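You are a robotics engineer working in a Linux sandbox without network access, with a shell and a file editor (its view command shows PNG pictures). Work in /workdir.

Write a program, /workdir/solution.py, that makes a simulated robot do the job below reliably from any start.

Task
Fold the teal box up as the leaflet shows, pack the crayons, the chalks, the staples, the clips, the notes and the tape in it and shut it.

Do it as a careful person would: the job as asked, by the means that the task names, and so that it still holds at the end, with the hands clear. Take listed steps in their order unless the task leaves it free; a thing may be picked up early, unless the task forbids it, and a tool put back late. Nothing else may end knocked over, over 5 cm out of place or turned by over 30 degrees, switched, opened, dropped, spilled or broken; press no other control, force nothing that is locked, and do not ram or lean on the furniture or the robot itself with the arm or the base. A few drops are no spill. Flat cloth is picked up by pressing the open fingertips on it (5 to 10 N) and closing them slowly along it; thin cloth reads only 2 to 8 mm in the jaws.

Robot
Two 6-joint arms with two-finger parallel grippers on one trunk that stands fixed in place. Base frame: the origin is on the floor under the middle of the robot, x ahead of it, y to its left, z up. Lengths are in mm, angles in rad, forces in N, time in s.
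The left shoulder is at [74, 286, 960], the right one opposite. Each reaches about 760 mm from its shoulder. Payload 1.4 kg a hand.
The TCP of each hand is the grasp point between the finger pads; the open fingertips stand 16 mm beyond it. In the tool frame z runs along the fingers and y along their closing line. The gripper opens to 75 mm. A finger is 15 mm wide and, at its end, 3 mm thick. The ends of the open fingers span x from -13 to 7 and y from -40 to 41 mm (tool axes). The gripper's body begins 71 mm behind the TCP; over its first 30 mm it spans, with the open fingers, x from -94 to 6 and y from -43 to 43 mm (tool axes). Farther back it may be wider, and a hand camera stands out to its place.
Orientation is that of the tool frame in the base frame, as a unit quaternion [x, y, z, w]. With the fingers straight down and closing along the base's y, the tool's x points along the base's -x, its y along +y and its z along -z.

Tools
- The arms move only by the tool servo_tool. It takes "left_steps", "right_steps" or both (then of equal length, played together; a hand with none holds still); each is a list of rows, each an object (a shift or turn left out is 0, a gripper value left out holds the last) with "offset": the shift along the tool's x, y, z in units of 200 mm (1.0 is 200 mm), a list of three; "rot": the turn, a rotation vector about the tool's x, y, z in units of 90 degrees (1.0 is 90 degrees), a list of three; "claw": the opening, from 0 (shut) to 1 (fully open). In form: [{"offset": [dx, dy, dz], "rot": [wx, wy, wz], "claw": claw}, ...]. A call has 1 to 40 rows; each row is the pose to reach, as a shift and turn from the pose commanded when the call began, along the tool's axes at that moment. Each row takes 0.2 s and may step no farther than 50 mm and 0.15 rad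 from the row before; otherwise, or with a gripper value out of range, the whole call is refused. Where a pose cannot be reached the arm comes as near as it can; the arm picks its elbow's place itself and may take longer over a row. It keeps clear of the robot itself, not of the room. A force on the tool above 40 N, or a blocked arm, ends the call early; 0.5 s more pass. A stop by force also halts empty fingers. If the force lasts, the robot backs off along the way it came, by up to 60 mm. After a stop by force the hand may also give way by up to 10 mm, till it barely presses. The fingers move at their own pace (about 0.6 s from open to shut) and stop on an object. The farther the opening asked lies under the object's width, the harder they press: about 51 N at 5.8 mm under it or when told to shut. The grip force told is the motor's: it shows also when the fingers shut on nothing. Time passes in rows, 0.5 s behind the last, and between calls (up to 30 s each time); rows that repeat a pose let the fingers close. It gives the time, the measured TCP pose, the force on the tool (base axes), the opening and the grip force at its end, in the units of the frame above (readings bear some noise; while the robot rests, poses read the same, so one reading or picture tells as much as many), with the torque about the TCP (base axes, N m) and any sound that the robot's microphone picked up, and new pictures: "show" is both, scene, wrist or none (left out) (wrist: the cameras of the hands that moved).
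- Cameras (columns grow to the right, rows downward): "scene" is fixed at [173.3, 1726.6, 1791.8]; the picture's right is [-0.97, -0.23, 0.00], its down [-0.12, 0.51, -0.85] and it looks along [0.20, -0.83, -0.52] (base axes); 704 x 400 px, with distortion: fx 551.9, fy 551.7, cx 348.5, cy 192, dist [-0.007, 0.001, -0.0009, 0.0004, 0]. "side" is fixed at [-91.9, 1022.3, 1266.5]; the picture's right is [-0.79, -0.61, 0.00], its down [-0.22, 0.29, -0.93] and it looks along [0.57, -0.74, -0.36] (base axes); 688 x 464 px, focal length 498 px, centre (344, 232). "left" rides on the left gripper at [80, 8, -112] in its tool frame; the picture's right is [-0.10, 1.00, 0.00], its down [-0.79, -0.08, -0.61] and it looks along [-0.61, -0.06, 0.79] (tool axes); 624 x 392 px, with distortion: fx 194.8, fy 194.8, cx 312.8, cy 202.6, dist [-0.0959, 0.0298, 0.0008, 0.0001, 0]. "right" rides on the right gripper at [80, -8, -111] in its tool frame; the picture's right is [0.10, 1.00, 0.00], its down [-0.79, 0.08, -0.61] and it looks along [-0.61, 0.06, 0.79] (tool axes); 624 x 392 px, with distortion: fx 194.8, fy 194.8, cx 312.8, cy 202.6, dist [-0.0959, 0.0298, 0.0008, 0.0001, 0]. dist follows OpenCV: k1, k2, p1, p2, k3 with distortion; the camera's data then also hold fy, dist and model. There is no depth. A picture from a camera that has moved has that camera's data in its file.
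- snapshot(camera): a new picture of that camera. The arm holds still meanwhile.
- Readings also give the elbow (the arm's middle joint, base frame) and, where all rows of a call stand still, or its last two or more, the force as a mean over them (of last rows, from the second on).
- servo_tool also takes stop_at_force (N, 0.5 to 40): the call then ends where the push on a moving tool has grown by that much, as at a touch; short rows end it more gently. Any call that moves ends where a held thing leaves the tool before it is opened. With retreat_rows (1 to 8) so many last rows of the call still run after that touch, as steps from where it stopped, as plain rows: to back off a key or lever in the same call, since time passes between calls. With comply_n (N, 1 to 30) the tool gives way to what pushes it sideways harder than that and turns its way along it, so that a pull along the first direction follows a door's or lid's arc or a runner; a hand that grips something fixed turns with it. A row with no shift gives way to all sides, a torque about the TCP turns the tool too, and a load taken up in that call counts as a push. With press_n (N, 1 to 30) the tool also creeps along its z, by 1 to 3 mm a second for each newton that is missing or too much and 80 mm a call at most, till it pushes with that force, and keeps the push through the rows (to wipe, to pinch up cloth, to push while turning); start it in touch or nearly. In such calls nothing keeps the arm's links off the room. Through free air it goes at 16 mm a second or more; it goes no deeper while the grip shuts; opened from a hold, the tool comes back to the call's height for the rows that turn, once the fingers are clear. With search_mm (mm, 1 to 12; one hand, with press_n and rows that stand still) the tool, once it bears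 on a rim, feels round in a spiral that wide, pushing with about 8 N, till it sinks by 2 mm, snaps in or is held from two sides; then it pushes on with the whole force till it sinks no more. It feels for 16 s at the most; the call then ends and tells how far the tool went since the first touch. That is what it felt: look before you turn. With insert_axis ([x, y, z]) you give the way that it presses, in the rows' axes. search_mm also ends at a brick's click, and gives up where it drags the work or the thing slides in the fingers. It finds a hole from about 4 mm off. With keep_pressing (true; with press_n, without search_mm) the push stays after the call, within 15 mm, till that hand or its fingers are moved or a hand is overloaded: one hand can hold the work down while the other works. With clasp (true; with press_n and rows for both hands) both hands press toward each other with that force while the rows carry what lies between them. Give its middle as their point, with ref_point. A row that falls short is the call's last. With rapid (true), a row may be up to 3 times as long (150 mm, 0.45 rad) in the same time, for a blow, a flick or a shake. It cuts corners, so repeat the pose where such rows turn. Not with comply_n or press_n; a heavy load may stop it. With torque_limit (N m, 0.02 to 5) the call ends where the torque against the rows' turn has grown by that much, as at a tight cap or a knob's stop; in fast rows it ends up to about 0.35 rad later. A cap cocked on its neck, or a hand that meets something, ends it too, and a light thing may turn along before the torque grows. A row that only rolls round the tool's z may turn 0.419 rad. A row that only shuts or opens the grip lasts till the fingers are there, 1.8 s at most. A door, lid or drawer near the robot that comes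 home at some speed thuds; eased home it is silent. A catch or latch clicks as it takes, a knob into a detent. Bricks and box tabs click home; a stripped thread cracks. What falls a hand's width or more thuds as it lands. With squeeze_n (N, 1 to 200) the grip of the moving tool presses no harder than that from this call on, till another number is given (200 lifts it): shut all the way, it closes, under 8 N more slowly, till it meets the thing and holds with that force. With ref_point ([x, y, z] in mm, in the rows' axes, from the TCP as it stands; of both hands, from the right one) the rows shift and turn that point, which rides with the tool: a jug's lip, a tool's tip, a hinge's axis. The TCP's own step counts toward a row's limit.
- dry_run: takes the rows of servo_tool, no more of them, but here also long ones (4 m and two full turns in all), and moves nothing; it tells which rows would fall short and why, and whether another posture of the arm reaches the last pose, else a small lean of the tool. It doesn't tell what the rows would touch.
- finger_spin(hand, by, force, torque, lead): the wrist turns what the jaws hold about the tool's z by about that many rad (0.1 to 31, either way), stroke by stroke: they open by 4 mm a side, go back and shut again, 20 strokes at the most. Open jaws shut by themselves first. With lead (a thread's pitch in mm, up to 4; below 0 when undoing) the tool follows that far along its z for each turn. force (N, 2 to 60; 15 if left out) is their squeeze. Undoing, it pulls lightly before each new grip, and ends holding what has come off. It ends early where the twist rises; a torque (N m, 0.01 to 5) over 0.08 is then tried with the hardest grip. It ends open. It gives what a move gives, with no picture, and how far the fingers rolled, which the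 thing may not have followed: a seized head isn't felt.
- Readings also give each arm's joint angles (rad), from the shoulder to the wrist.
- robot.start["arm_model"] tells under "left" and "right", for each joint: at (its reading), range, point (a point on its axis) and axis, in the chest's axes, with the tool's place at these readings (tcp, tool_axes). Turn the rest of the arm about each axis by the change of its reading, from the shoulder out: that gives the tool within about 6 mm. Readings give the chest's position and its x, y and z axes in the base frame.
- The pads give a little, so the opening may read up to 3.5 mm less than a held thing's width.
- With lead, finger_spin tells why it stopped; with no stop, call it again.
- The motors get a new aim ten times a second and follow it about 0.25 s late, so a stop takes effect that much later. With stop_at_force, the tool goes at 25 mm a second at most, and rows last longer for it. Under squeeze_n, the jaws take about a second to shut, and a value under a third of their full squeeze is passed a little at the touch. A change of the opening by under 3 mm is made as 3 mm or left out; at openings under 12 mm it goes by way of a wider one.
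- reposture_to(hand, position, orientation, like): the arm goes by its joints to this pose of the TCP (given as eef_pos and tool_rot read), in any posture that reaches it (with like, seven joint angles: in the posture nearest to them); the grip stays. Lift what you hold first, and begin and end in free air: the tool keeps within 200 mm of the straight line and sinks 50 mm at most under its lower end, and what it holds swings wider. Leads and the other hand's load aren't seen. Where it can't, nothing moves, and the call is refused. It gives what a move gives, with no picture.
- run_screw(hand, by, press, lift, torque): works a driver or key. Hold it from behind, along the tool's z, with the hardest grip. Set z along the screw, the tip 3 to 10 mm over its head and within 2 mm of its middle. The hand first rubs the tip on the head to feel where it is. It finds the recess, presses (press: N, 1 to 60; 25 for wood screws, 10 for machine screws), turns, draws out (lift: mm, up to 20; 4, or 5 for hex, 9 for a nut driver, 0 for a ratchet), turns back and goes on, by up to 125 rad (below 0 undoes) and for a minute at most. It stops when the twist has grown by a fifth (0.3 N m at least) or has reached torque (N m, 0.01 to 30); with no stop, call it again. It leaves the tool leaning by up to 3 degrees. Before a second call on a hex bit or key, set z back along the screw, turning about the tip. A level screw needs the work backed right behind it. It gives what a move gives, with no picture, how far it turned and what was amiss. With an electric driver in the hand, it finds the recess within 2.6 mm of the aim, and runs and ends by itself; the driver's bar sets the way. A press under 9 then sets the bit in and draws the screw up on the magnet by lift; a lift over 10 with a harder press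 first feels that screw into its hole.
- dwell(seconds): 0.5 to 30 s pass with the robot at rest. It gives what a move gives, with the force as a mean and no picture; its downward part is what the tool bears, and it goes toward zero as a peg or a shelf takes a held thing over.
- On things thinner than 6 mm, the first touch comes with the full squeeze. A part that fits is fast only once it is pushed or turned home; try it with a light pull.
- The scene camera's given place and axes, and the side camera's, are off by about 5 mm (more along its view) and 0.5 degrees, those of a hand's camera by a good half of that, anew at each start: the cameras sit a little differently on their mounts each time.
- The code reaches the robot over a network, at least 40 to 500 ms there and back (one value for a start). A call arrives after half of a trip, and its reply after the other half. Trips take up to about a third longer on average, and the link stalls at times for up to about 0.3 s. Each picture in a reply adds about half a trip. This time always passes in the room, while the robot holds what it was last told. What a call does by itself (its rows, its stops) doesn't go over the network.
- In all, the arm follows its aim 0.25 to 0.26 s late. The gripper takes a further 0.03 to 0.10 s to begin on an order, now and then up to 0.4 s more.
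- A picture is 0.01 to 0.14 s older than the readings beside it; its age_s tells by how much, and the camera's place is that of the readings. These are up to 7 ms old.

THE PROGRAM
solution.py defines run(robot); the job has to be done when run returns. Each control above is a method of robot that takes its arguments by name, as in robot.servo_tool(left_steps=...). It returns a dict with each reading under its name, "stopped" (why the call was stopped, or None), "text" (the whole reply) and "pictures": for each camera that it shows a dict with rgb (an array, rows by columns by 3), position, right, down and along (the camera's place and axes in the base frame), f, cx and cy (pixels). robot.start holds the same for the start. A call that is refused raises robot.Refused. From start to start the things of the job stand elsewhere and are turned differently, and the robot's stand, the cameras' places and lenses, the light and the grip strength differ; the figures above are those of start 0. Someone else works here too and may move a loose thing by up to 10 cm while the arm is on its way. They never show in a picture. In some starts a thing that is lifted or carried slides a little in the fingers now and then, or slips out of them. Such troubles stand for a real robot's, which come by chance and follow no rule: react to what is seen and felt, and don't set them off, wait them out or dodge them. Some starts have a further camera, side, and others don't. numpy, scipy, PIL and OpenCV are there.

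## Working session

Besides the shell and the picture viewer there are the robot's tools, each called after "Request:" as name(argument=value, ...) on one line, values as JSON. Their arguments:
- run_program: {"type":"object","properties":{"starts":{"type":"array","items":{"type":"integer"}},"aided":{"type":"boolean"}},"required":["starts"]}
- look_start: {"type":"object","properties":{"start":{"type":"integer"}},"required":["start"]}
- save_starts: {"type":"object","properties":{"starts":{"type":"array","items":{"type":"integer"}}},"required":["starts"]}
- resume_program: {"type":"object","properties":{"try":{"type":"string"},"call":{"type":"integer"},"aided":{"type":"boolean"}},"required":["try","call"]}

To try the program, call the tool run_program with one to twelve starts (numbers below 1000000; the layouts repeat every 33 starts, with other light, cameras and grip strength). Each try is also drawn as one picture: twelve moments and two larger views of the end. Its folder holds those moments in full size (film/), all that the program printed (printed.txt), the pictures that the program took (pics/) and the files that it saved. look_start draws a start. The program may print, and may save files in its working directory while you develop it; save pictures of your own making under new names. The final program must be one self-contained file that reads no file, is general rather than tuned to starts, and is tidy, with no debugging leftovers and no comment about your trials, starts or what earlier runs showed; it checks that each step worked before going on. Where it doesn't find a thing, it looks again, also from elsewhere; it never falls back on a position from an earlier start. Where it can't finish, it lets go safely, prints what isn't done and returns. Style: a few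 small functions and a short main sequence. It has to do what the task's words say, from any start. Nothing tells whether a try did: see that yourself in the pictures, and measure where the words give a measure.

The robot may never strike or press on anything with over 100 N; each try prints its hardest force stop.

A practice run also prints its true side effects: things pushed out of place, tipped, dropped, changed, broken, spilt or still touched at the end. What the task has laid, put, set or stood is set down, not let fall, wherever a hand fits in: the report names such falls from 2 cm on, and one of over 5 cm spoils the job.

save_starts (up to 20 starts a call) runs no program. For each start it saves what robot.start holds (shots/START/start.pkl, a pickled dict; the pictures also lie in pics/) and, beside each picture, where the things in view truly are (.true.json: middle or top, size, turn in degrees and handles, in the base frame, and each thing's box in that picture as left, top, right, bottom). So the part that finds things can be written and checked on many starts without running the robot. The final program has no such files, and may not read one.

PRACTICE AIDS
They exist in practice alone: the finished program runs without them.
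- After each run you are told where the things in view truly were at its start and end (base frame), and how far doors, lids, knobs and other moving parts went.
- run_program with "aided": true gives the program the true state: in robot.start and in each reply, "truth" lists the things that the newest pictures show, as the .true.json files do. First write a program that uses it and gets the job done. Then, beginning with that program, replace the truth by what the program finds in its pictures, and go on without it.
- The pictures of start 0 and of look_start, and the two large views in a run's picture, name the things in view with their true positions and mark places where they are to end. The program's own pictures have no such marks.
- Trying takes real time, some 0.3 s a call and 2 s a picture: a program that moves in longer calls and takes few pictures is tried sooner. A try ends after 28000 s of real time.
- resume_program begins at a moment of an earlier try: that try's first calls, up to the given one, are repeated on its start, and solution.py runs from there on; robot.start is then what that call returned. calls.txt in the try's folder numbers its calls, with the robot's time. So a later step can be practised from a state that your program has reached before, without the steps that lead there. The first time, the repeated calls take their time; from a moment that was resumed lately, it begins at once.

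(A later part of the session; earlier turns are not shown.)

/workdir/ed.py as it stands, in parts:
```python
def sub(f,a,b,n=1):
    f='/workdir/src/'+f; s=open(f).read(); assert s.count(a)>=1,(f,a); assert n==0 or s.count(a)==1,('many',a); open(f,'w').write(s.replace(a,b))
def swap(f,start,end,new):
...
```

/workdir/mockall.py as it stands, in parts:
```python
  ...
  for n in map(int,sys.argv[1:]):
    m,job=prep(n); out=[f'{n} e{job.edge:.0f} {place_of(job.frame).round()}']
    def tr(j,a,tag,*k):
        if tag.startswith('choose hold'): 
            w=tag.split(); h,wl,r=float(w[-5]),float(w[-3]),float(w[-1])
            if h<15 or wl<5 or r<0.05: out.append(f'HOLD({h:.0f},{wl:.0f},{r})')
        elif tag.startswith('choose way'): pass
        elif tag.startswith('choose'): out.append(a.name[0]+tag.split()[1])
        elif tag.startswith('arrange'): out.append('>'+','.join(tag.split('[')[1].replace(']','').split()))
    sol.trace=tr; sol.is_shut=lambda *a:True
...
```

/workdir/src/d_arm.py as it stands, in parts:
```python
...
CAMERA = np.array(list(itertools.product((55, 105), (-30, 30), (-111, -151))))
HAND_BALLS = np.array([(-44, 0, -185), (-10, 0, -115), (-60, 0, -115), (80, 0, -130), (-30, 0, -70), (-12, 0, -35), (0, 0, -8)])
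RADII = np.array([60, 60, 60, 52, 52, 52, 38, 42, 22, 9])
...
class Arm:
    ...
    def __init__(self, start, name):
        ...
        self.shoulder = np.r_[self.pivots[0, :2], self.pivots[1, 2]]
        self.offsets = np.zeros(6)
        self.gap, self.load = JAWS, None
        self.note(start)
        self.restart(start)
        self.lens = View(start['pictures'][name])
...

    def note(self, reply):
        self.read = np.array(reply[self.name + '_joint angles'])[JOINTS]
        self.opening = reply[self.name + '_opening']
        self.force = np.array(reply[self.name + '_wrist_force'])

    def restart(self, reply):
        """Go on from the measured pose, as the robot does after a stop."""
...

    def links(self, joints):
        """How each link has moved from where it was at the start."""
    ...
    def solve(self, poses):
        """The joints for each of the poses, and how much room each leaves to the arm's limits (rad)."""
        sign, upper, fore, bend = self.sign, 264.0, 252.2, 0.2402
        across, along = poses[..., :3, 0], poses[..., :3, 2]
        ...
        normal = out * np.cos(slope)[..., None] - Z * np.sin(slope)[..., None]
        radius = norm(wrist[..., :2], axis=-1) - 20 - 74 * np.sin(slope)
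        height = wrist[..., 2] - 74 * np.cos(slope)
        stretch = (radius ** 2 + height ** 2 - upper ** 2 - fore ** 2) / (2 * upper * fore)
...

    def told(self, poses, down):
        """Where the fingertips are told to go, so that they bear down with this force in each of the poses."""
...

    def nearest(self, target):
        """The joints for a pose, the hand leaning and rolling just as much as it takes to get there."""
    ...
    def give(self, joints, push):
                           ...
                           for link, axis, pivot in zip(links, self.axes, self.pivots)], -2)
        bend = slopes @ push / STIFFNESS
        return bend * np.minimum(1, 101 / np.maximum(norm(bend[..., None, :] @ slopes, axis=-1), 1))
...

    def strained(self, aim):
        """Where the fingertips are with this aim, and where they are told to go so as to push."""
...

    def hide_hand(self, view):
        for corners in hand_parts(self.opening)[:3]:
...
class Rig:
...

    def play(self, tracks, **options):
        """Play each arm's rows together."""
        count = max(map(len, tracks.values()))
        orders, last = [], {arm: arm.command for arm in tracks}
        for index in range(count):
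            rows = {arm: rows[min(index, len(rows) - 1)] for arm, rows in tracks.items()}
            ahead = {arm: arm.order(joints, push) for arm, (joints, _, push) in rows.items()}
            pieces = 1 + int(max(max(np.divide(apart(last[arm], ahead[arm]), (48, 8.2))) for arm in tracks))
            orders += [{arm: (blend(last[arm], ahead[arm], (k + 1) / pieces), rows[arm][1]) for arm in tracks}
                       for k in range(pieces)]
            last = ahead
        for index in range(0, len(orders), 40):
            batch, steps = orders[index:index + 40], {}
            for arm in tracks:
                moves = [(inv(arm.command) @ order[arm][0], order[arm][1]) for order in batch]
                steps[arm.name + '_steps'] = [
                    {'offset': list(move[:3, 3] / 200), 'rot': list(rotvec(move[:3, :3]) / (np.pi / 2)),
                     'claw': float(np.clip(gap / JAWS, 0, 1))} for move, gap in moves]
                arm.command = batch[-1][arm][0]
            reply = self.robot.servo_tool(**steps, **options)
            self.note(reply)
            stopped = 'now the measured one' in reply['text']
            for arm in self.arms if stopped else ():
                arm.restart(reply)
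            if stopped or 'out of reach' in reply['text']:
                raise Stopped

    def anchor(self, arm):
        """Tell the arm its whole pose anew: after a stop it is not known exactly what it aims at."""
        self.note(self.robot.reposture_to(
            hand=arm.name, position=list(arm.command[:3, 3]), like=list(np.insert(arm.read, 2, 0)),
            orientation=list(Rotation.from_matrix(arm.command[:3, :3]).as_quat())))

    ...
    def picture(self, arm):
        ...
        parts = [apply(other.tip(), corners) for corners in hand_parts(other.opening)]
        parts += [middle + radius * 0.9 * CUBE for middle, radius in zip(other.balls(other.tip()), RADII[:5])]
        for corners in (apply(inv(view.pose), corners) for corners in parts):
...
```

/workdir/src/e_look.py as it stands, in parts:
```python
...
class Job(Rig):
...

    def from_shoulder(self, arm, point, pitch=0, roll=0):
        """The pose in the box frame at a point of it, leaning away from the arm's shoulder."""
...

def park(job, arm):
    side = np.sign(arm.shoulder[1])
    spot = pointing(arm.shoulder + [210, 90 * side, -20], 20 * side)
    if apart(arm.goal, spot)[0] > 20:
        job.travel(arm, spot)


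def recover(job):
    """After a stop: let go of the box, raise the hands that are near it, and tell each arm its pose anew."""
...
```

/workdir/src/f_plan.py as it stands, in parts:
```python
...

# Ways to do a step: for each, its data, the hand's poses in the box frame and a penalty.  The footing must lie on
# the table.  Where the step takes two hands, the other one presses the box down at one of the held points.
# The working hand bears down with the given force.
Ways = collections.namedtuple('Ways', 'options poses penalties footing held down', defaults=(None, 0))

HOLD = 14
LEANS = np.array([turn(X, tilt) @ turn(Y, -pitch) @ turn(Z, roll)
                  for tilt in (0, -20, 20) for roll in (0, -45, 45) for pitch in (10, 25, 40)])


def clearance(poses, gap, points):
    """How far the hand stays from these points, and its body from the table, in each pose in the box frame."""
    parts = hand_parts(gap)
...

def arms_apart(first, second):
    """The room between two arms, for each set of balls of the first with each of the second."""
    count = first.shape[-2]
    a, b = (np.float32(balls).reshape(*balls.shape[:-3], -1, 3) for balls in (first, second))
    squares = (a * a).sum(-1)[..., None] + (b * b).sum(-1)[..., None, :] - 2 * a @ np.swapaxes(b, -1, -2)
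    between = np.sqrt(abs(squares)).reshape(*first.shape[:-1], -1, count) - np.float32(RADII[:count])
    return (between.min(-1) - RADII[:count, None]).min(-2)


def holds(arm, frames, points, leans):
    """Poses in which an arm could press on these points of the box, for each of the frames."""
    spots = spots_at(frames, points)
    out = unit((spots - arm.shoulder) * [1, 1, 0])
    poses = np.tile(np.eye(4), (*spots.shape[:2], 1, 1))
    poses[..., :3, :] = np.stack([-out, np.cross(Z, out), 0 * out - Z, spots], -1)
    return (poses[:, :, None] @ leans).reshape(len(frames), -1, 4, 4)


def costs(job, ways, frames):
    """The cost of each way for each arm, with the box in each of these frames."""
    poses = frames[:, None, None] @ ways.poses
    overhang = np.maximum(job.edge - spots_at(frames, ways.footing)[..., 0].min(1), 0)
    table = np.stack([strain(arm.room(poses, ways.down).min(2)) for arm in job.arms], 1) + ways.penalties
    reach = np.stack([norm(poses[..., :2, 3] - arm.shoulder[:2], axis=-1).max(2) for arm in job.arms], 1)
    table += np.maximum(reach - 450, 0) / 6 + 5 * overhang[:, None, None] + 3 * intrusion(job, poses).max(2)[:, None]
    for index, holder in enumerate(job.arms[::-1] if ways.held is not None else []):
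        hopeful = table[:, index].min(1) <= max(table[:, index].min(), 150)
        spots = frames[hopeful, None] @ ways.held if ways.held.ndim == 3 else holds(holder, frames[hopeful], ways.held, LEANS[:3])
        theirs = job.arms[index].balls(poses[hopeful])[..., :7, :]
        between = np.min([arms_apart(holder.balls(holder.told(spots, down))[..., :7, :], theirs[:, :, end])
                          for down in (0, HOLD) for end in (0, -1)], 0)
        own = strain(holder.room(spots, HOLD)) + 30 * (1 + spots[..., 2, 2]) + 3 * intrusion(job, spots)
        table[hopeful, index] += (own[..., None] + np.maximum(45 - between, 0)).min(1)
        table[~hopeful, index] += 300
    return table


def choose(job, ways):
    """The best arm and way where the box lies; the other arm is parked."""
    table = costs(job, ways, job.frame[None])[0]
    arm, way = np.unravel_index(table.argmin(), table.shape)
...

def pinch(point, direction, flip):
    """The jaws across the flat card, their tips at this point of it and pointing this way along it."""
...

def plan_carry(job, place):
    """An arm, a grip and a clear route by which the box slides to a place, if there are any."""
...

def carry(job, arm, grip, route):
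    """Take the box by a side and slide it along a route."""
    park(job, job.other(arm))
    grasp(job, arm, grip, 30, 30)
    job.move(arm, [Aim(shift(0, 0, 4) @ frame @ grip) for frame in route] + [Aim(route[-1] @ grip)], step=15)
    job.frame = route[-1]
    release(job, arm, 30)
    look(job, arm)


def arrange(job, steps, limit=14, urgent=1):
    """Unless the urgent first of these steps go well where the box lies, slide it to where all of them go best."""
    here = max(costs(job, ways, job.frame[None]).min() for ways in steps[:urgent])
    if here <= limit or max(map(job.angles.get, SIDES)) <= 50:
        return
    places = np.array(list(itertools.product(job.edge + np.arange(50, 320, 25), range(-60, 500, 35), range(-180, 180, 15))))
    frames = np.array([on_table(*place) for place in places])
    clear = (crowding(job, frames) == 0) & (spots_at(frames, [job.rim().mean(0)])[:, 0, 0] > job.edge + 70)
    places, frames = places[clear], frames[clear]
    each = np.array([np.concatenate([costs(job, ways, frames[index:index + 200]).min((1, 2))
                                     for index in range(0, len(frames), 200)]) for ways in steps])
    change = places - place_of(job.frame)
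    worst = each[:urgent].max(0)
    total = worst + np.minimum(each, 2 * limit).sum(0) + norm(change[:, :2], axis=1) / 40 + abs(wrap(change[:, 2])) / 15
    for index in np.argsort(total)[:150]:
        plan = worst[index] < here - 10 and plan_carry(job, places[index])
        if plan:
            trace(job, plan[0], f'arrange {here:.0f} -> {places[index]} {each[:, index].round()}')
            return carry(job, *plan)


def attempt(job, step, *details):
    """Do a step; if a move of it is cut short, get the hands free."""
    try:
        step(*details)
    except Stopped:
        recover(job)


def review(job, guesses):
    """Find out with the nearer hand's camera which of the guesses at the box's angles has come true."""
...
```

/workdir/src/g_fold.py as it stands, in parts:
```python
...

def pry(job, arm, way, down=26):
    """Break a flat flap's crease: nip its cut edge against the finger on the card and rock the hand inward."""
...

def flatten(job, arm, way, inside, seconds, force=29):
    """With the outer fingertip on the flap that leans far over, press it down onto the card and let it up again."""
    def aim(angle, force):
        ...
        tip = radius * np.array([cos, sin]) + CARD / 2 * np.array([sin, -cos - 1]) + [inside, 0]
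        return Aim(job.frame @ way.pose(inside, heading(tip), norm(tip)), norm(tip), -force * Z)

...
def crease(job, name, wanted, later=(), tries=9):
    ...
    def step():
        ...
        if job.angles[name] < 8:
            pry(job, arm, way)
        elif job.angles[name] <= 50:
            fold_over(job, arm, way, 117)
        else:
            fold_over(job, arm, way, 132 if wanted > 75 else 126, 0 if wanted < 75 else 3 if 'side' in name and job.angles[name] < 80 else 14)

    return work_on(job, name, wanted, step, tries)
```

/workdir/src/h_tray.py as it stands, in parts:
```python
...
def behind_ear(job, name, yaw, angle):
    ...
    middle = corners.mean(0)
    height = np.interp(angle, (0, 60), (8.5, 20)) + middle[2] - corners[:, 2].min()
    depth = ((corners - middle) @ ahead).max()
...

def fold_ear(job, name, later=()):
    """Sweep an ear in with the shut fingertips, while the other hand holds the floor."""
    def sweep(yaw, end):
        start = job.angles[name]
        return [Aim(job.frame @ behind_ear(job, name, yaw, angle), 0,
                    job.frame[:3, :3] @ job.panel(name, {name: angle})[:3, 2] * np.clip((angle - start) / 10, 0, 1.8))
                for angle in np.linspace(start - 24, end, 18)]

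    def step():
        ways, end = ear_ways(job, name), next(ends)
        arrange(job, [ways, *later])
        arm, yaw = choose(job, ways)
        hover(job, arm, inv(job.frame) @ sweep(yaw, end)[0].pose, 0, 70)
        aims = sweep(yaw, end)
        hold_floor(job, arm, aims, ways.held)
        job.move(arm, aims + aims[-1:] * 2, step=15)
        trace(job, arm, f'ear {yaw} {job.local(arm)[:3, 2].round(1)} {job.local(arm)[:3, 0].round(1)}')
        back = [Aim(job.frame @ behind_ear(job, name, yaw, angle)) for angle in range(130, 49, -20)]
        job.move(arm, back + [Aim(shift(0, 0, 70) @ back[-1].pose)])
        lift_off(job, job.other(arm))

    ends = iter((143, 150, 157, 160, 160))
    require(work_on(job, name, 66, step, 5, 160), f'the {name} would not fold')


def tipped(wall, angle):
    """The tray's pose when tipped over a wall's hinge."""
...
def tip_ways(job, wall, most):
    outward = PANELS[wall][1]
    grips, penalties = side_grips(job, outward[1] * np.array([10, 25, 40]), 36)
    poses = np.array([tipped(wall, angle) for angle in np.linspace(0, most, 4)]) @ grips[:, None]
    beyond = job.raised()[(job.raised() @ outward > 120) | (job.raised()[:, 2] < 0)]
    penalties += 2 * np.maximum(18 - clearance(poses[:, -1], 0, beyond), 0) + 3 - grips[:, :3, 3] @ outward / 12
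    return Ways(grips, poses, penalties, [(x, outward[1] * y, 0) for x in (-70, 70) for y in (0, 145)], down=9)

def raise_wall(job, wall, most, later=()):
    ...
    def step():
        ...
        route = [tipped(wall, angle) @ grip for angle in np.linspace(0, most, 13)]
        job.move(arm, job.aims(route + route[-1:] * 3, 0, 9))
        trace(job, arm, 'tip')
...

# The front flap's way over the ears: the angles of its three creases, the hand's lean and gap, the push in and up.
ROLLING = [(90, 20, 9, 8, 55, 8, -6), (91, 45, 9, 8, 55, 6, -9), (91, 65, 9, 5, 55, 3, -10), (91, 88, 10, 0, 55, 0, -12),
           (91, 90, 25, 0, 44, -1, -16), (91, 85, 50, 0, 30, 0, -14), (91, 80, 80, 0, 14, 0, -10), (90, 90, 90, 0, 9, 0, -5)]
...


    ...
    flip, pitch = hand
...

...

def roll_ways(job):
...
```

```bash
cd /workdir; cp -r src src_087; cat > /tmp/e1.py <<'EOF'
import sys; sys.path.insert(0,'/workdir')
from ed import *
sub('a_geom.py','import itertools\n','import itertools\nimport re\n')
sub('a_geom.py','from scipy.spatial import ConvexHull\n','from scipy.sparse import coo_matrix\nfrom scipy.sparse.csgraph import dijkstra\nfrom scipy.spatial import ConvexHull, cKDTree\n')
swap('d_arm.py','HAND_BALLS = ','CUBE = ','''UPPER_ARM, FOREARM, WRIST, ELBOW_BEND = 264.0, 252.2, 74.0, 0.2402

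# Balls that stand for the arm: their middles, seen from the end of their link, and their radii.
FOREARM_BALLS = np.array([(0, 0, -170, 30), (0, 0, -80, 36), (0, 0, 0, 46)])
WRIST_BALLS = np.array([(-6, 0, -55, 46), (-72, 0, 0, 33)])
HAND_BALLS = np.array([(-46, 0, -165, 35), (-44, 0, -112, 32), (87, 0, -142, 14), (-85, 50, -85, 15), (-85, -50, -85, 15),
                       (0, 48, -83, 12), (0, -48, -83, 12), (35, 0, -135, 14), (-30, 0, -35, 32), (0, 0, -5, 30)])
RADII = np.float32(np.vstack([FOREARM_BALLS, WRIST_BALLS, HAND_BALLS])[:, 3])
''')
sub('d_arm.py','''        self.offsets = np.zeros(6)
        self.gap, self.load''','''        self.offsets, self.middles = np.zeros(6), self.balls_at_rest()
        self.gap, self.load''')
sub('d_arm.py','''    def note(self, reply):
        self.read =''','''    def balls_at_rest(self):
        """The middles of the balls of the forearm, the wrist and the hand at the start."""
        slopes = np.degrees(np.cumsum(self.rest[1:4]) - [0, ELBOW_BEND, 0])
        base = shift(*self.shoulder) @ turn(Z, np.degrees(self.rest[0]) * self.sign) @ shift(20, 0, 0)
        ends = np.cumsum([turn(Y, slope)[:3, 2] * length for slope, length in zip(slopes, (UPPER_ARM, FOREARM, WRIST))], 0)
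        frames = [base @ shift(*end) @ turn(Y, slope) for end, slope in zip(ends[1:], slopes[1:])] + [self.home]
        return [apply(frame, balls[:, :3]) for frame, balls in zip(frames, (FOREARM_BALLS, WRIST_BALLS, HAND_BALLS))]

    def note(self, reply):
        self.read =''')
sub('d_arm.py','sign, upper, fore, bend = self.sign, 264.0, 252.2, 0.2402','sign, upper, fore, bend = self.sign, UPPER_ARM, FOREARM, ELBOW_BEND')
sub('d_arm.py','- 20 - 74 * np.sin(slope)','- 20 - WRIST * np.sin(slope)')
sub('d_arm.py','- 74 * np.cos(slope)','- WRIST * np.cos(slope)')
swap('d_arm.py','    def told(self','    def nearest(','''    def balls(self, joints, push=None):
        """The middles of the balls that stand for the arm at these joints, or where it is told to go so as to push."""
        links = self.links(joints + self.offsets + (0 if push is None else self.give(joints, push)))
        return np.concatenate([spots_at(links[link], middles) for link, middles in zip((2, 3, 5), self.middles)], -2)

    def room(self, poses, down=0):
        """The room that each pose leaves to the arm's limits and, when it bears down, to the platform."""
        joints, room = self.solve(poses)
        x, _, z = np.moveaxis(self.balls(joints[room > 0], -down * Z if down else None), -1, 0)
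        free = np.hypot(np.maximum(x - PLATFORM_FRONT, 0), np.maximum(abs(z - 829) - 10, 0)) - RADII
        room[room > 0] = np.minimum(room[room > 0], (free.min(-1) - 32) / 100)
        return room

''')
sub('d_arm.py','bend = slopes @ push / STIFFNESS','bend = (slopes * push[..., None, :]).sum(-1) / STIFFNESS')
swap('d_arm.py','    def strained(','    def hide_hand(','')
swap('d_arm.py','    def play(self','    def anchor(','''    def play(self, tracks, **options):
        """Play each arm's rows together."""
        count = max(map(len, tracks.values()))
        rows = [{arm: rows[min(index, len(rows) - 1)] for arm, rows in tracks.items()} for index in range(count)]
        self.send([{arm: (arm.order(joints, push), gap) for arm, (joints, gap, push) in row.items()} for row in rows], options)

    def send(self, orders, options):
        """Send poses and gaps to the robot in steps that it takes.  Card that slips from the jaws is no reason to stop."""
        steps, last = [], {arm: arm.command for arm in orders[0]}
        for order in orders:
            pieces = 1 + int(max(max(np.divide(apart(last[arm], order[arm][0]), (48, 8.2))) for arm in order))
            steps += [{arm: (blend(last[arm], command, (piece + 1) / pieces), gap) for arm, (command, gap) in order.items()}
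                      for piece in range(pieces)]
            last = {arm: command for arm, (command, _) in order.items()}
        for index in range(0, len(steps), 40):
            batch = steps[index:index + 40]
            reply = self.robot.servo_tool(**{arm.name + '_steps': arm.rows([step[arm] for step in batch]) for arm in last}, **options)
            self.note(reply)
            slipped = re.search(r'row (\\d+).*held thing left', reply['text'])
            if slipped and not any(arm.load for arm in self.arms):
                held = {arm: (arm.command, arm.gap) for arm in self.arms}
                for arm in self.arms:
                    arm.command = arm.measured
                    self.anchor(arm)
                return self.send([{**held, **step} for step in steps[index + int(slipped[1]):] or [steps[-1]]], options)
            stopped = 'now the measured one' in reply['text']
            for arm in self.arms if stopped else ():
                arm.restart()
            if stopped or 'out of reach' in reply['text']:
                raise Stopped

''')
sub('d_arm.py','''    def hide_hand(''','''    def rows(self, orders):
        """The rows of a call that takes the arm through these poses and gaps."""
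        moves, self.command = [(inv(self.command) @ command, gap) for command, gap in orders], orders[-1][0]
        return [{'offset': list(move[:3, 3] / 200), 'rot': list(rotvec(move[:3, :3]) / (np.pi / 2)),
                 'claw': float(np.clip(gap / JAWS, 0, 1))} for move, gap in moves]

    def hide_hand(''')
sub('d_arm.py','self.restart(start)','self.restart()')
sub('d_arm.py',"""        self.force = np.array(reply[self.name + '_wrist_force'])
""","""        self.force = np.array(reply[self.name + '_wrist_force'])
        self.measured = pose(Rotation.from_quat(reply[self.name + '_tool_rot']).as_matrix(), reply[self.name + '_eef_pos'])
""")
swap('d_arm.py','    def restart(self','    def links(','''    def restart(self):
        """Go on from the measured pose, as the robot does after a stop."""
        self.command, self.goal = self.measured, self.tip()
        self.joints, self.lead, self.push = self.read, np.zeros(6), np.zeros(3)

''')
sub('d_arm.py','parts += [middle + radius * 0.9 * CUBE for middle, radius in zip(other.balls(other.tip()), RADII[:5])]',
 'parts += [middle + max(radius, 40) * CUBE for middle, radius in zip(other.balls(other.read), RADII[:7])]')
swap('e_map.py','    balls = spots_at(poses, HAND_BALLS','    return np.maximum([105','    balls = spots_at(poses, [(-44, 0, -185), (-60, 0, -115), (80, 0, -130), (-30, 0, -70)])\n')

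swap('e_look.py','def park(','def recover(','''def park(job, arm):
    if apart(arm.goal, arm.parked)[0] > 20:
        job.travel(arm, arm.parked)


''')
sub('d_arm.py','''        self.offsets, self.middles''','''        outward = 50 * np.sign(self.shoulder[1])
        self.parked = pointing(self.shoulder + apply(turn(Z, outward), [235, 0, 10]), outward)
        self.offsets, self.middles''')
sub('e_look.py','''    def from_shoulder(''','''    def placed(self, aims):
        """Aims given in the box frame, for where the box now lies."""
        return [Aim(self.frame @ local, gap, self.frame[:3, :3] @ push) for local, gap, push in aims]

    def from_shoulder(''')

swap('f_plan.py','# Ways to do a step','def clearance(','''# Ways to do a step: for each, its data, the hand's poses in the box frame and a penalty.  The footing must lie on
# the table.  Where the step takes two hands, the other one presses the box down at one of the held points, or goes
# through one of the held sets of poses.  The working hand bears down with the given force.
Ways = collections.namedtuple('Ways', 'options poses penalties footing held down', defaults=(None, 0))

HOLD = 16
LEANS = np.array([turn(X, tilt) @ turn(Y, -pitch) @ turn(Z, roll)
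                  for tilt in (0, -20, 20) for roll in (0, -45, 45) for pitch in (10, 25, 40)])
CELL, CELLS = np.array([25, 30, 15]), np.array([41, 45, 24])     # the grid of places (x, y, yaw) for the box


''')
swap('f_plan.py','def arms_apart(','def pinch(','''def arms_apart(first, second):
    """The room between two arms; the last but two axes of their balls list poses, of which any two may meet."""
    radii = [np.tile(RADII[:balls.shape[-2]], balls.shape[-3]) for balls in (first, second)]
    a, b = (np.float32(balls).reshape(*balls.shape[:-3], -1, 3) for balls in (first, second))
    squares = (a * a).sum(-1)[..., None] + (b * b).sum(-1)[..., None, :] - 2 * a @ np.swapaxes(b, -1, -2)
    return ((np.sqrt(abs(squares)) - radii[1]).min(-1) - radii[0]).min(-1)


def holds(arm, frames, held, leans):
    """Sets of poses in which an arm could hold the box, for each of the frames."""
    if held.ndim > 2:
        return frames[:, None, None] @ held
    spots = spots_at(frames, held)
    out = unit((spots - arm.shoulder) * [1, 1, 0])
    poses = np.tile(np.eye(4), (*spots.shape[:2], 1, 1))
    poses[..., :3, :] = np.stack([-out, np.cross(Z, out), 0 * out - Z, spots], -1)
    return (poses[:, :, None] @ leans).reshape(len(frames), -1, 1, 4, 4)


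def holding(job, arm, spots):
    """The cost of each of these sets of poses for the holding arm, and its balls there."""
    joints = arm.solve(spots)[0]
    own = strain(arm.room(spots, HOLD).min(-1)) + 25 * (1 + spots[..., -1, 2, 2]) + 3 * intrusion(job, spots).max(-1)
    return own, np.concatenate([arm.balls(joints), arm.balls(joints, -HOLD * Z)], -3)


def jostling(between):
    return 0.5 * np.maximum(45 - between, 0) + 2 * np.maximum(18 - between, 0)


def costs(job, ways, frames):
    """The cost of each way for each arm, with the box in each of these frames."""
    poses = frames[:, None, None] @ ways.poses
    overhang = np.maximum(job.edge - spots_at(frames, ways.footing)[..., 0].min(1), 0)
    table = np.stack([strain(arm.room(poses, ways.down).min(2)) for arm in job.arms], 1) + ways.penalties
    reach = np.stack([norm(poses[..., :2, 3] - arm.shoulder[:2], axis=-1).max(2) for arm in job.arms], 1)
    table += np.maximum(reach - 450, 0) / 6 + 5 * overhang[:, None, None] + 3 * intrusion(job, poses).max(2)[:, None]
    for own, worker, holder in zip(np.swapaxes(table, 0, 1), job.arms, job.arms[::-1]) if ways.held is not None else ():
        hopeful = own <= np.minimum(own.min(1, keepdims=True) + 15, max(own.min() + 15, 60))
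        places, index = np.unique(np.nonzero(hopeful)[0], return_inverse=True)
        extra, balls = holding(job, holder, holds(holder, frames[places], ways.held, LEANS[:3]))
        theirs = worker.balls(worker.solve(poses[hopeful][:, [0, len(ways.poses[0]) // 2, -1]])[0])
        own[hopeful] += (extra[index] + jostling(arms_apart(balls[index, ..., :10, :], theirs[:, None, :, :10]))).min(1)
        own[~hopeful] += 300
    return table


def choose(job, ways):
    """The best arm and way where the box lies; the other arm is parked."""
    table = costs(job, ways, job.frame[None])[0]
    arm, way = np.unravel_index(table.argmin(), table.shape)
    park(job, job.arms[1 - arm])
    trace(job, job.arms[arm], f'choose {table.min():.0f}')
    return job.arms[arm], ways.options[way]


def coming(arm, poses):
    """The arm's balls on its way from where it is parked to just over each of these poses."""
    start, ends = arm.solve(arm.parked)[0], arm.solve(shift(0, 0, 70) @ poses)[0]
    return arm.balls(start + (ends[..., None, :] - start) * np.array([[0.4], [0.6], [0.8], [1]]))


def best_hold(job, worker, aims, held, obstacles):
    """The other hand's hold that keeps best away from the obstacles and from the worker: its cost and its poses."""
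    arm, (poses, _, pushes) = job.other(worker), map(np.array, zip(*job.placed(aims)))
    spots, joints = holds(arm, job.frame[None], held, LEANS)[0], worker.solve(poses)[0]
    own, balls = holding(job, arm, spots)
    theirs = np.vstack([coming(worker, poses[0]), worker.balls(joints, pushes), worker.balls(joints)])
    hands = np.minimum(arms_apart(balls, theirs), arms_apart(coming(arm, spots[:, 0]), theirs[-1:]))
    walls = clearance(inv(job.frame) @ spots[:, 0], 0, obstacles)
    total = own + jostling(hands) + 4 * np.maximum(12 - walls, 0)
    best = total.argmin()
    return total[best], inv(job.frame) @ spots[best], f'hands {hands[best]:.0f} walls {walls[best]:.0f} own {own[best]:.0f}'


def choose_pair(job, ways, path, obstacles):
    """The best working arm and way for two hands, given the aims of a way, and the other hand's poses; parks the worker."""
    table, plans = costs(job, ways._replace(held=None), job.frame[None])[0], []
    for arm, way in zip(*np.unravel_index(np.argsort(table, None)[:12], table.shape)):
        if not plans or table[arm, way] < min(plan[0] for plan in plans) - 5:
            cost, spots, note = best_hold(job, job.arms[arm], path(ways.options[way]), ways.held, obstacles)
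            plans.append((table[arm, way] + cost, job.arms[arm], ways.options[way], spots, note))
    cost, arm, option, spots, note = min(plans, key=lambda plan: plan[0])
    trace(job, arm, f'choose hold {spots[0, :3, 3].round()} cost {cost:.0f} {note}')
    park(job, arm)
    return arm, option, spots


def press(job, arm, spot, gap=None, force=HOLD):
    """Come down gently on a spot of the box and bear on it."""
    job.move(arm, job.aims([shift(0, 0, 13) @ spot], gap), squeeze_n=200)
    job.move(arm, job.aims([shift(0, 0, -3) @ spot] * 2) + job.aims([spot], down=force), step=1.7)


def hold_floor(job, ways, path, height, force=HOLD):
    """Press the floor down with one hand and bring the other over the start of its path; gives that arm and its way."""
    arm, option, (spot,) = choose_pair(job, ways, path, job.raised())
    hover(job, job.other(arm), spot, 0, 70)
    press(job, job.other(arm), spot, 0, force)
    start = path(option)[0]
    job.travel(arm, job.frame @ shift(0, 0, height) @ start.pose, start.gap)
    measure(job, arm, job.picture(arm))
    return arm, option


def lift_off(job, arm):
    job.move(arm, [Aim(), Aim(shift(0, 0, 8) @ arm.goal), Aim(shift(0, 0, 100) @ arm.goal)])


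''')
swap('f_plan.py','def plan_carry(','def attempt(','''def carry(job, arm, grip, route):
    """Take the box by a side and slide it along a route."""
    park(job, job.other(arm))
    grasp(job, arm, grip, 30, 30)
    job.move(arm, [Aim(shift(0, 0, 4) @ frame @ grip) for frame in route] + [Aim(route[-1] @ grip)], step=15)
    job.frame = route[-1]
    release(job, arm, 30)
    look(job, arm)


def free_places(job):
    """The cells of the grid round the box through which it may slide, its own first, and the frames there."""
    cells = np.indices(CELLS).reshape(3, -1).T
    places = place_of(job.frame) + ((cells + CELLS // 2) % CELLS - CELLS // 2) * CELL
    near = (abs(places[:, :2] - [job.edge + 180, 210]) < [150, 290]).all(1) | (cells == 0).all(1)
    frames = np.array([on_table(*place) for place in places[near]])
    middles = spots_at(frames, [job.rim().mean(0)])[:, 0, 0]
    free = (crowding(job, frames) <= crowding(job, frames[0]) + 1) & (middles >= min(job.edge + 65, middles[0]))
    return cells[near][free], frames[free]


def slides(job, frames, pairs, grips, penalties):
    """The least effort of sliding the box from the first frame to each, and the step before on that way.

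    Nodes number the frames: first with the box let go, then for each grip of each arm.
    """
    poses, count = frames[:, None] @ grips, len(frames)
    tolls = np.hstack([strain(arm.room(poses) - intrusion(job, poses) / 50) for arm in job.arms])
    usable, (a, b) = tolls < 45, pairs.T
    (pair, hand), (place, grip) = np.nonzero(usable[a] & usable[b]), np.nonzero(usable)
    lengths = 0.7 * norm(np.c_[(frames[a] - frames[b])[:, :2, 3] / 30, (frames[a] - frames[b])[:, :2, 0] * 4], axis=1)
    efforts = np.r_[lengths[pair] + tolls[a[pair], hand] / 15, 3 + np.tile(penalties, 2)[grip] / 2 + tolls[usable] / 6]
    ends = np.r_[a[pair] + count * (hand + 1), place], np.r_[b[pair] + count * (hand + 1), place + count * (grip + 1)]
    return dijkstra(coo_matrix((efforts, ends), 2 * [count + tolls.size]), False, 0, True)


def plan_carries(job, steps, limit, urgent):
    """The carries that take the box to the best place for these steps, and the cost of the urgent ones there."""
    (cells, frames), (grips, penalties) = free_places(job), side_grips(job, (-25, 25), 28)
    pairs = cKDTree(cells, boxsize=CELLS).query_pairs(1.5, output_type='ndarray')
    efforts, before = slides(job, frames, pairs, grips, penalties + 15 * (1 + grips[:, 2, 2]))
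    count = len(frames)
    each, wanted = np.full((len(steps), count), 1e3), np.nonzero(np.isfinite(efforts[:count]))[0]
    for row, ways in zip(each, steps):
        for batch in np.array_split(wanted, len(wanted) // 200 + 1):
            row[batch] = costs(job, ways, frames[batch]).min((1, 2))
        wanted = wanted[each[0, wanted] <= each[0].min() + 100]
    worst = each[:urgent].max(0)
    around = np.bincount(pairs.ravel(), np.minimum(worst, 150)[pairs[:, ::-1].ravel()] - 40, count) / 18
    target = (worst + np.minimum(each, 2 * limit).sum(0) + 0.2 * around + efforts[:count] + 5 * crowding(job, frames)).argmin()
    nodes = [target]
    while nodes[0]:
        nodes.insert(0, before[nodes[0]])
    hops = [(divmod(hand - 1, len(grips)), np.array(list(part)) % count)
            for hand, part in itertools.groupby(nodes, lambda node: node // count) if hand]
    trace(job, job.left, f'arrange {worst[0]:.0f} -> {place_of(frames[target]).round()} {each[:, target].round()} hops {[(arm, len(p)) for (arm, _), p in hops]}')
    return [(job.arms[arm], grips[grip], frames[route]) for (arm, grip), route in hops], worst[target]


def arrange(job, steps, limit=18, urgent=1):
    """Unless the urgent first of these steps go well where the box lies, slide it to where all of them go best."""
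    enough = limit
    for _ in range(3):
        here = max(costs(job, ways, job.frame[None]).min() for ways in steps[:urgent])
        if here <= enough or max(map(job.angles.get, SIDES)) <= 50:
            return
        carries, there = plan_carries(job, steps, limit, urgent)
        for details in carries if there < here - 10 else ():
            carry(job, *details)
        enough = max(limit, there + 20)


''')

# creases
swap('g_fold.py','def pry(','def flatten(','''def pry(job, arm, way, extra, down=25):
    """Break a flat flap's crease: nip its cut edge against the finger on the card and rock the hand inward."""
    away = unit((way.hinge - apply(inv(job.frame), arm.shoulder)) * [1, 1, 0]) @ way.outward
    gap, lean = way.length + NIP + 5.5, -4 - 4 * max(away, 0) - extra       # the load tips the hand away from the shoulder
    stand(job, arm, way, NIP, lean, gap, down)
    job.move(arm, job.aims([way.pose(NIP, lean, gap - 5)] * 6, 0, down), squeeze_n=22)
    job.move(arm, job.aims([way.pose(NIP, lean, gap - 6) for lean in np.linspace(lean + 8, 32, 5)], 0, down))
    job.move(arm, job.aims([way.pose(NIP, LEAN, gap - 7)], 0, down), squeeze_n=2 * way.force)
    trace(job, arm, f'pry {away:.1f} {lean:.0f}')
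    let_go(job, arm, way, NIP, (LEAN, gap - 7), (10, JAWS))


''')
sub('g_fold.py','return Aim(job.frame @ way.pose(inside, heading(tip), norm(tip)), norm(tip), -force * Z)','return job.placed([Aim(way.pose(inside, heading(tip), norm(tip)), norm(tip), -force * (Z + way.outward / 4))])[0]')
sub('g_fold.py','seconds, force=29','seconds, force=28')
sub('g_fold.py','pry(job, arm, way)\n        elif','pry(job, arm, way, next(extras))\n        elif')
sub('g_fold.py',"0 if wanted < 75 else 3 if 'side' in name and job.angles[name] < 80 else 14)\n\n","0 if wanted < 75 else 12)\n\n    extras = itertools.cycle((0, 2.5, -2))\n")

# ears, walls
sub('h_tray.py','(8.5, 20)','(8.5, 17)')
swap('h_tray.py','def fold_ear(','def tipped(','''def fold_ear(job, name, later=()):
    """Sweep an ear in with the shut fingertips, while the other hand holds the floor."""
    def sweep(yaw):
        start = job.angles[name]
        return [Aim(behind_ear(job, name, yaw, angle), 0, job.panel(name, {name: angle})[:3, 2] * np.clip((angle - start) / 10, 0, 1.8))
                for angle in np.linspace(start - 24, ends[0], 18)]

    def step():
        ways = ear_ways(job, name)
        arrange(job, [ways, *later], 25)
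        arm, yaw = hold_floor(job, ways, sweep, 70)
        aims = job.placed(sweep(yaw))
        job.move(arm, aims + aims[-1:] * 2, step=15)
        trace(job, arm, f'ear {yaw} {job.local(arm)[:3, 2].round(1)} {job.local(arm)[:3, 0].round(1)}')
        ends.pop(0)
        back = job.aims([behind_ear(job, name, yaw, angle) for angle in range(130, 49, -20)])
        job.move(arm, back + [Aim(shift(0, 0, 70) @ back[-1].pose)])
        park(job, arm)
        lift_off(job, job.other(arm))

    ends = [145, 151, 157, 160, 160]
    require(work_on(job, name, 66, step, 5, 160), f'the {name} would not fold')


''')
sub('h_tray.py','np.array([10, 25, 40]), 36)','np.array([20, 35, 50]), 36)')
sub('h_tray.py','+ 3 - grips[:, :3, 3] @ outward / 12','+ 8 - grips[:, :3, 3] @ outward / 6')
sub('h_tray.py','for y in (0, 145)], down=9)','for y in (0, 145)], down=5)')
sub('h_tray.py','route[-1:] * 3, 0, 9))','route[-1:] * 3, 0, 5))')
swap('h_tray.py',"# The front flap's way","FLAP = ",'''# The front flap's way over the ears: the angles of its three creases, the hand's lean and gap, the push in and up.
# The wall is eased back before the flap comes down, so that the ears which it drove inward lie against it again.
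RAISING = [(90, 20, 9, 8, 55, 8, -6), (91, 36, 9, 8, 55, 6, -8), (86, 48, 9, 8, 55, 1, -10), (86, 68, 9, 5, 55, 0, -11),
           (88, 88, 10, 0, 55, 0, -12)]
CURLING = [(91, 90, 25, 0, 44, -1, -16), (91, 85, 50, 0, 30, 0, -14), (91, 80, 80, 0, 14, 0, -10), (90, 90, 90, 0, 9, 0, -5)]
# For a flap that is bent already: the outer fingertip's y and z, the hand's lean and gap, the push in and up.
PROPPING = [(-128, 26, 35, 72, 0, 0), (-100, 28, 35, 72, 1, 0), (-78, 36, 35, 72, 9, 0), (-78, 36, 33, 50, 7, -4),
            (-78, 35, 20, 44, 4, -10), (-79, 34, 8, 44, 1, -13)]
''')
sub('h_tray.py','def astride(','''def before_wall(hand, y, z, lean, gap):
    """The pose with the outer fingertip at a point in front of the wall."""
    flip, pitch = hand
    return pointing([-20 * flip, y, z], 90, lean, 90 * flip) @ turn(Y, -pitch) @ shift(0, flip * gap / 2, 0)


def astride(''')
swap('h_tray.py','def roll_ways(','def top_ways(','''def roll_path(job, hand):
    """The aims that take the front flap from where it stands to where it is shut."""
    wall, top, fold = (job.angles[name] for name in FLAP)
    rows = [(max(wall, 30), top, fold, 10, 55, -2, 0), (max(70, wall), top + 5, fold + 4, 10, 55, 4, -1), *RAISING, *CURLING]
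    aims = [Aim(behind_flap(job, hand, *row[:5]), row[4], (0, *row[5:])) for row in rows]
    propping = [Aim(before_wall(hand, *row[:4]), row[3], (0, *row[4:])) for row in PROPPING]
    return aims if top + fold < 30 else propping + aims[-len(CURLING):]


def roll_ways(job):
    hands = list(itertools.product((1, -1), (0, 10, 20)))
    poses = np.array([[roll_path(job, hand)[index].pose for index in (0, 2, -4)] + [astride(hand, -12), astride(hand, 12)]
                      for hand in hands])
    held = np.array([(x, y, CARD) for x in (-45, 0, 45) for y in (30, 55)])
    return Ways(hands, poses, [5 - pitch / 4 for _, pitch in hands], floor_points([-74, 55]), held, 16)


''')
swap('h_tray.py','def roll_flap(','def seat_wall(','''def roll_flap(job):
    """Roll the front flap over the ears with one finger and squeeze it shut against the other."""
    arrange(job, [roll_ways(job), top_ways()], 25)
    arm, hand = hold_floor(job, roll_ways(job), lambda hand: roll_path(job, hand), 45, 21)
    job.move(job.other(arm), [Aim(None, None, job.frame[:3, :3] @ [0, -3, -21])])
    aims = job.placed(roll_path(job, hand))
    for part in (aims[:-7], aims[-7:-5], aims[-5:-4], aims[-4:-2], aims[-2:] + [aims[-1]._replace(gap=0)] * 4):
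        job.move(arm, part + part[-1:], step=5, squeeze_n=200)
        trace(job, arm, 'roll')
    if 7 < arm.opening < 12:
        job.angles.update(dict.fromkeys([*FLAP, *SIDES, 'left front ear', 'right front ear'], 90))
        job.move(arm, [Aim(None, 20)] * 3 + job.aims([astride(hand)]), step=8)
        lift_off(job, job.other(arm))
        park(job, job.other(arm))
        return rock_in(job, arm, hand)
    job.move(arm, [Aim(None, 55)] * 3 + job.aims([shift(0, -10, 90) @ astride(hand)]), step=8)
    park(job, arm)
    lift_off(job, job.other(arm))


''')
sub('h_tray.py',"        arm, hand = choose(job, roll_ways(job))\n        hover(job, arm, astride(hand), 40)","        arm, hand = choose(job, rock_ways())\n        hover(job, arm, astride(hand), 40)")
sub('h_tray.py','def top_ways(','''def rock_ways():
    poses = np.array([[astride(hand, -12), astride(hand, 12)] for hand in HANDS])
    return Ways(HANDS, poses, [pitch / 4 for _, pitch in HANDS], floor_points([-74, 55]), down=21)


def top_ways(''')
swap('h_tray.py','def roll_ways(','def rock_ways(','''def roll_ways(job):
    rolling = np.array([[roll_path(job, hand)[index].pose for index in (0, 2, -4)] for hand in HANDS])
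    held = np.array([(x, y, CARD) for x in (-45, 0, 45) for y in (30, 55)])
    return Ways(HANDS, np.hstack([rolling, rock_ways().poses]), [5 - pitch / 4 for _, pitch in HANDS],
                floor_points([-74, 55]), held, 16)


''')
sub('h_tray.py',"FLAP = ['front wall', 'wall top', 'inner wall']\n","FLAP = ['front wall', 'wall top', 'inner wall']\nHANDS = list(itertools.product((1, -1), (0, 10, 20)))        # which way round the hand is, and its lean along the wall\n")
sub('k_main.py','''        crease(job, name, 89, tries=7)
''','''        crease(job, name, 51)
        crease(job, name, 92, tries=3)
''')
sub('k_main.py','''        crease(job, name, wanted, later)
''','''        crease(job, name, 51, later)
        crease(job, name, wanted, later, 4)
''')
EOF
python3 /tmp/e1.py
cat > src/j_lid.py <<'EOF'
# ---------------------------------------------------------------- the lid

# The angles of the back wall and the lid, the gap of the hand on it, and its push forward and down.
AJAR = 67
LOWERING = [(60, 4, 35, 2, -0.3), (75, 6, 70, 3, 0.5), (88, 8, 70, 3.6, 1.5), (90, 15, 70, 4.5, 2.5), (90, 26, 70, 3.4, 2.8),
            (90, 40, 70, 2.4, 3), (90, 55, 70, 1.6, 3.4), (90, AJAR, 70, 1.2, 3.6)]


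def on_lid(job, hand, wall, lid, gap):
    """The pose in which the leading finger of a hand turned like this touches the lid's outer face at these angles."""
    frame = job.panel('lid', {'back wall': wall, 'lid': lid})
    along, normal = frame[:3, 1], frame[:3, 2]
    slope = max(np.arctan2(-hand[:3, 2] @ normal, -hand[:3, 2] @ along) + 0.2, 0)
    tip = apply(frame, [0, 253 - 52 * np.cos(slope), -52 * np.sin(slope)])
    return shift(*tip + hand[:3, 1] * np.sign(hand[1, 1]) * (gap / 2 + 3)) @ hand


def lid_aims(job, hand, rows):
    """Aims on the lid from rows of the wall's and the lid's angle, the gap, and the push forward and down."""
    return [Aim(on_lid(job, turn(X, max(lid - AJAR, 0)) @ hand, wall, lid, gap), gap, (0, -forward, -down))
            for wall, lid, gap, forward, down in rows]


def lid_path(job, hand):
    """The aims that bring the back wall up and the lid over till it is ajar."""
    wall, lid = job.angles['back wall'], job.angles['lid']
    rows = [(row[0], max(row[1], min(lid + row[0] - wall, AJAR)), *row[2:]) for row in LOWERING if row[0] > wall + 10]
    return lid_aims(job, hand, [(wall - 6, lid, 0, 0, 0), (wall + 10, lid + 1, 0, 0.5, -0.5), *rows, (90, AJAR, 70, 3, 10)])


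def front_aims(jaws, rows, gap=20):
    """Aims at the box's front from rows of the upper fingertip's y and z, and the push back and down."""
    up, turned = jaws[:3, 1] * np.sign(jaws[2, 1]), pose(jaws[:3, :3])
    return [Aim(shift(*[0, y, z] - up * gap / 2) @ turned, gap, (0, back, -down)) for y, z, back, down in rows]


def lid_ways(job):
    """One hand lies on the lid; the other first holds the front wall in its jaws and then pushes the tuck."""
    hands = [turn(Y, tilt) @ pointing((0, 0, 0), -90, 90 - AJAR, roll) for tilt in (-15, 0, 15) for roll in (-90, 90)]
    poses = np.array([[on_lid(job, hand, 25, 0, 0), on_lid(job, hand, 75, 6, 70), on_lid(job, hand, 90, AJAR, 70)] for hand in hands])
    fronts = [[front_aims(pointing((0, 0, 0), 90, lean, roll) @ turn(Y, tilt), [(y, z, 0, 0)], gap)[0].pose
               for y, z, lean, gap in ((-71, 48, 58, 15), (-110, 66, 28, 20), (-58, 46, 28, 20))]
              for tilt in (-16, -8, 0, 8, 16) for roll in (-90, 90)]
    return Ways(hands, poses, 60 * abs(poses[:, 0, 0, 2]) ** 2, floor_points([-60, 50]), np.array(fronts), 12)


def lower_lid(job, arm, hand, grip):
    """Bring the lid over till it is ajar, while the other hand holds the front wall."""
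    holder = job.other(arm)
    hover(job, holder, grip, 15)
    press(job, holder, grip, 15, 14)
    job.move(holder, [Aim(None, None, job.frame[:3, :3] @ [0, 6, -15])], step=3)
    aims = job.placed(lid_path(job, hand))
    job.travel(arm, aims[0].pose @ shift(0, 0, -60), 0)
    job.move(arm, aims[:-1], step=12)
    job.move(arm, aims[-1:], step=6)
    trace(job, arm, f'iron {(arm.tip() - arm.goal)[:3, 3] @ job.frame[:3, :3]}')
    job.move(holder, job.aims([grip, shift(0, -8, 5) @ grip, shift(0, -40, 8) @ grip]), step=15)


def tuck_in(job, arm, hand, jaws):
    """Push the tuck's edge behind the front wall with the back of a finger, and lower the lid; tells whether it is in."""
    def both(fronts, lid, forward, down):
        job.play({pusher: pusher.line(job.placed(front_aims(jaws, fronts)), 2.5),
                  arm: arm.line(job.placed(lid_aims(job, hand, [(90, lid, 70, forward, down)])), 3)})
        trace(job, pusher, f'tuck {(pusher.tip() - pusher.goal)[:3, 3] @ job.frame[:3, :3]}')

    pusher = job.other(arm)
    job.move(pusher, job.placed(front_aims(jaws, [(-110, 66, 0, 0)])), step=15)
    job.angles.update({'back wall': 90, 'lid': AJAR - 1})
    measure(job, pusher, job.picture(pusher), [{'lid': lid} for lid in range(AJAR - 11, AJAR + 8, 3)])
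    _, y, z = apply(job.panel('tuck'), [0, 294, 0])
    z = np.clip(z - 14, 55, 75)
    job.move(pusher, job.placed(front_aims(jaws, [(y - 12, z, 0, 0)])), step=8)
    both([(y, z, 2, 0), ((y - 59) / 2, 0.4 * z + 0.6 * 54, 6, 0), (-59, 54, 9, 0)], AJAR, 8, 15)
    both([(-58, 45, 10, 2)], 72, 9, 18)
    lag = (pusher.tip() - pusher.goal)[:3, 3] @ job.frame[:3, :3]
    inside = lag[1] > -8 and lag[2] < 8
    if inside:
        both([(-58, 45, 9, 1)], 83, 9, 22)
    both([(-60, 49, 2, 0), (-72, 68, 0, 0)], *((84, 5, 22) if inside else (AJAR, 3, 10)))
    job.move(pusher, job.placed(front_aims(jaws, [(-115, 80, 0, 0), (-125, 130, 0, 0)])), step=15)
    return inside


def close_once(job):
    """Lower the lid and tuck it in; then press it home and keep it so while its creases settle."""
    obstacles = job.raised(FLAP, {'back wall': 90, 'lid': 55})
    arm, hand, (grip, jaws, _) = choose_pair(job, lid_ways(job), lambda hand: lid_path(job, hand), obstacles)
    lower_lid(job, arm, hand, grip)
    if tuck_in(job, arm, hand, jaws):
        job.move(arm, job.placed(lid_aims(job, hand, [(90, 88, 70, 3, 24)] + [(90, 94, 70, 3, 24)] * 4)), step=3)
        job.wait(20)
        trace(job, arm, 'home')
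    job.move(arm, [Aim(), Aim(shift(0, 0, 8) @ arm.goal), Aim(shift(0, 0, 160) @ arm.goal)], step=10)


def shut_lid(job):
    """Shut the lid, and see that it stays down."""
    tuck = job.angles['tuck']
    for _ in range(4):
        arrange(job, [lid_ways(job)], 35)
        attempt(job, close_once, job)
        job.wait(10)
        review(job, [{'lid': lid, 'back wall': wall, 'tuck': bend} for lid in range(6, 91, 6) for wall in range(29, 90, 6)
                     for bend in ((90,) if min(lid, wall) > 75 else (tuck, 30))])
        if min(job.angles['lid'], job.angles['back wall']) > 81:
            return
    raise Failed('the lid would not stay shut')
EOF
python3 mk.py
python3 - <<'EOF'
import re
s=open('/workdir/mockall.py').read()
s=s.replace("w=tag.split(); h,wl,r=float(w[-5]),float(w[-3]),float(w[-1])\n            if h<15 or wl<5 or r<0.05: out.append(f'HOLD({h:.0f},{wl:.0f},{r})')","w=tag.split(); out.append(f'{a.name[0].upper()}{w[-7]}({w[-5]},{w[-3]},{w[-1]})')")
s=s.replace("out.append('>'+','.join(tag.split('[')[1].replace(']','').split()))","out.append('>'+','.join(tag.split('[')[1].replace(']','').replace('.','').split())+'x'*tag.split('hops')[1].count('),')+f'@{time.process_time()-T0:.0f}')")
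s=s.replace("m,job=prep(n);","m,job=prep(n); T0=time.process_time();")
open('/workdir/mockall.py','w').write(s)
EOF
export OMP_NUM_THREADS=1 OPENBLAS_NUM_THREADS=1; (time python3 mockall.py 0) 2>&1 | tail -20 & (python3 mockall.py 8 | tail -20); wait
```

```text
8 e208 [283.  97. -91.] | l3 l3 l3 l13 l13 l13 | >358,217,-136x@11 L8(38,27,2) >433,217,179x@17 L18(50,14,6) l5 | L7(47,25,7) l0 | >333,157,-106x@32 L23(24,11,4) >333,157,-1x@41 L44(20,8,10) >258,247,-46x@50 l0 l0 l0 l0 l0 l0 l0 l0 >383,307,-1x@74 l48 | >333,7,-1x@89 r0 r0 r0 r0 r0 r1 | L3(48,37,3) rows 3757
0 e232 [463. 122. -69.] | l26 l26 >413,122,-99x@10 l0 l0 l0 l0 | L16(22,22,0) >413,182,126x@25 L11(46,20,6) >413,272,171x@35 l-0 | L7(48,20,7) l0 | >338,152,-114x@48 L22(30,14,10) >338,182,6x@58 L44(10,13,6) >263,242,-69x@69 l0 l0 l0 l0 l0 l0 l0 l0 >413,242,-9x@92 l48 | >338,32,-9x@107 r0 r0 r3 r0 r0 r3 | L3(47,32,3) rows 3777

real	2m24.218s
user	1m51.663s
sys	0m10.576s
```

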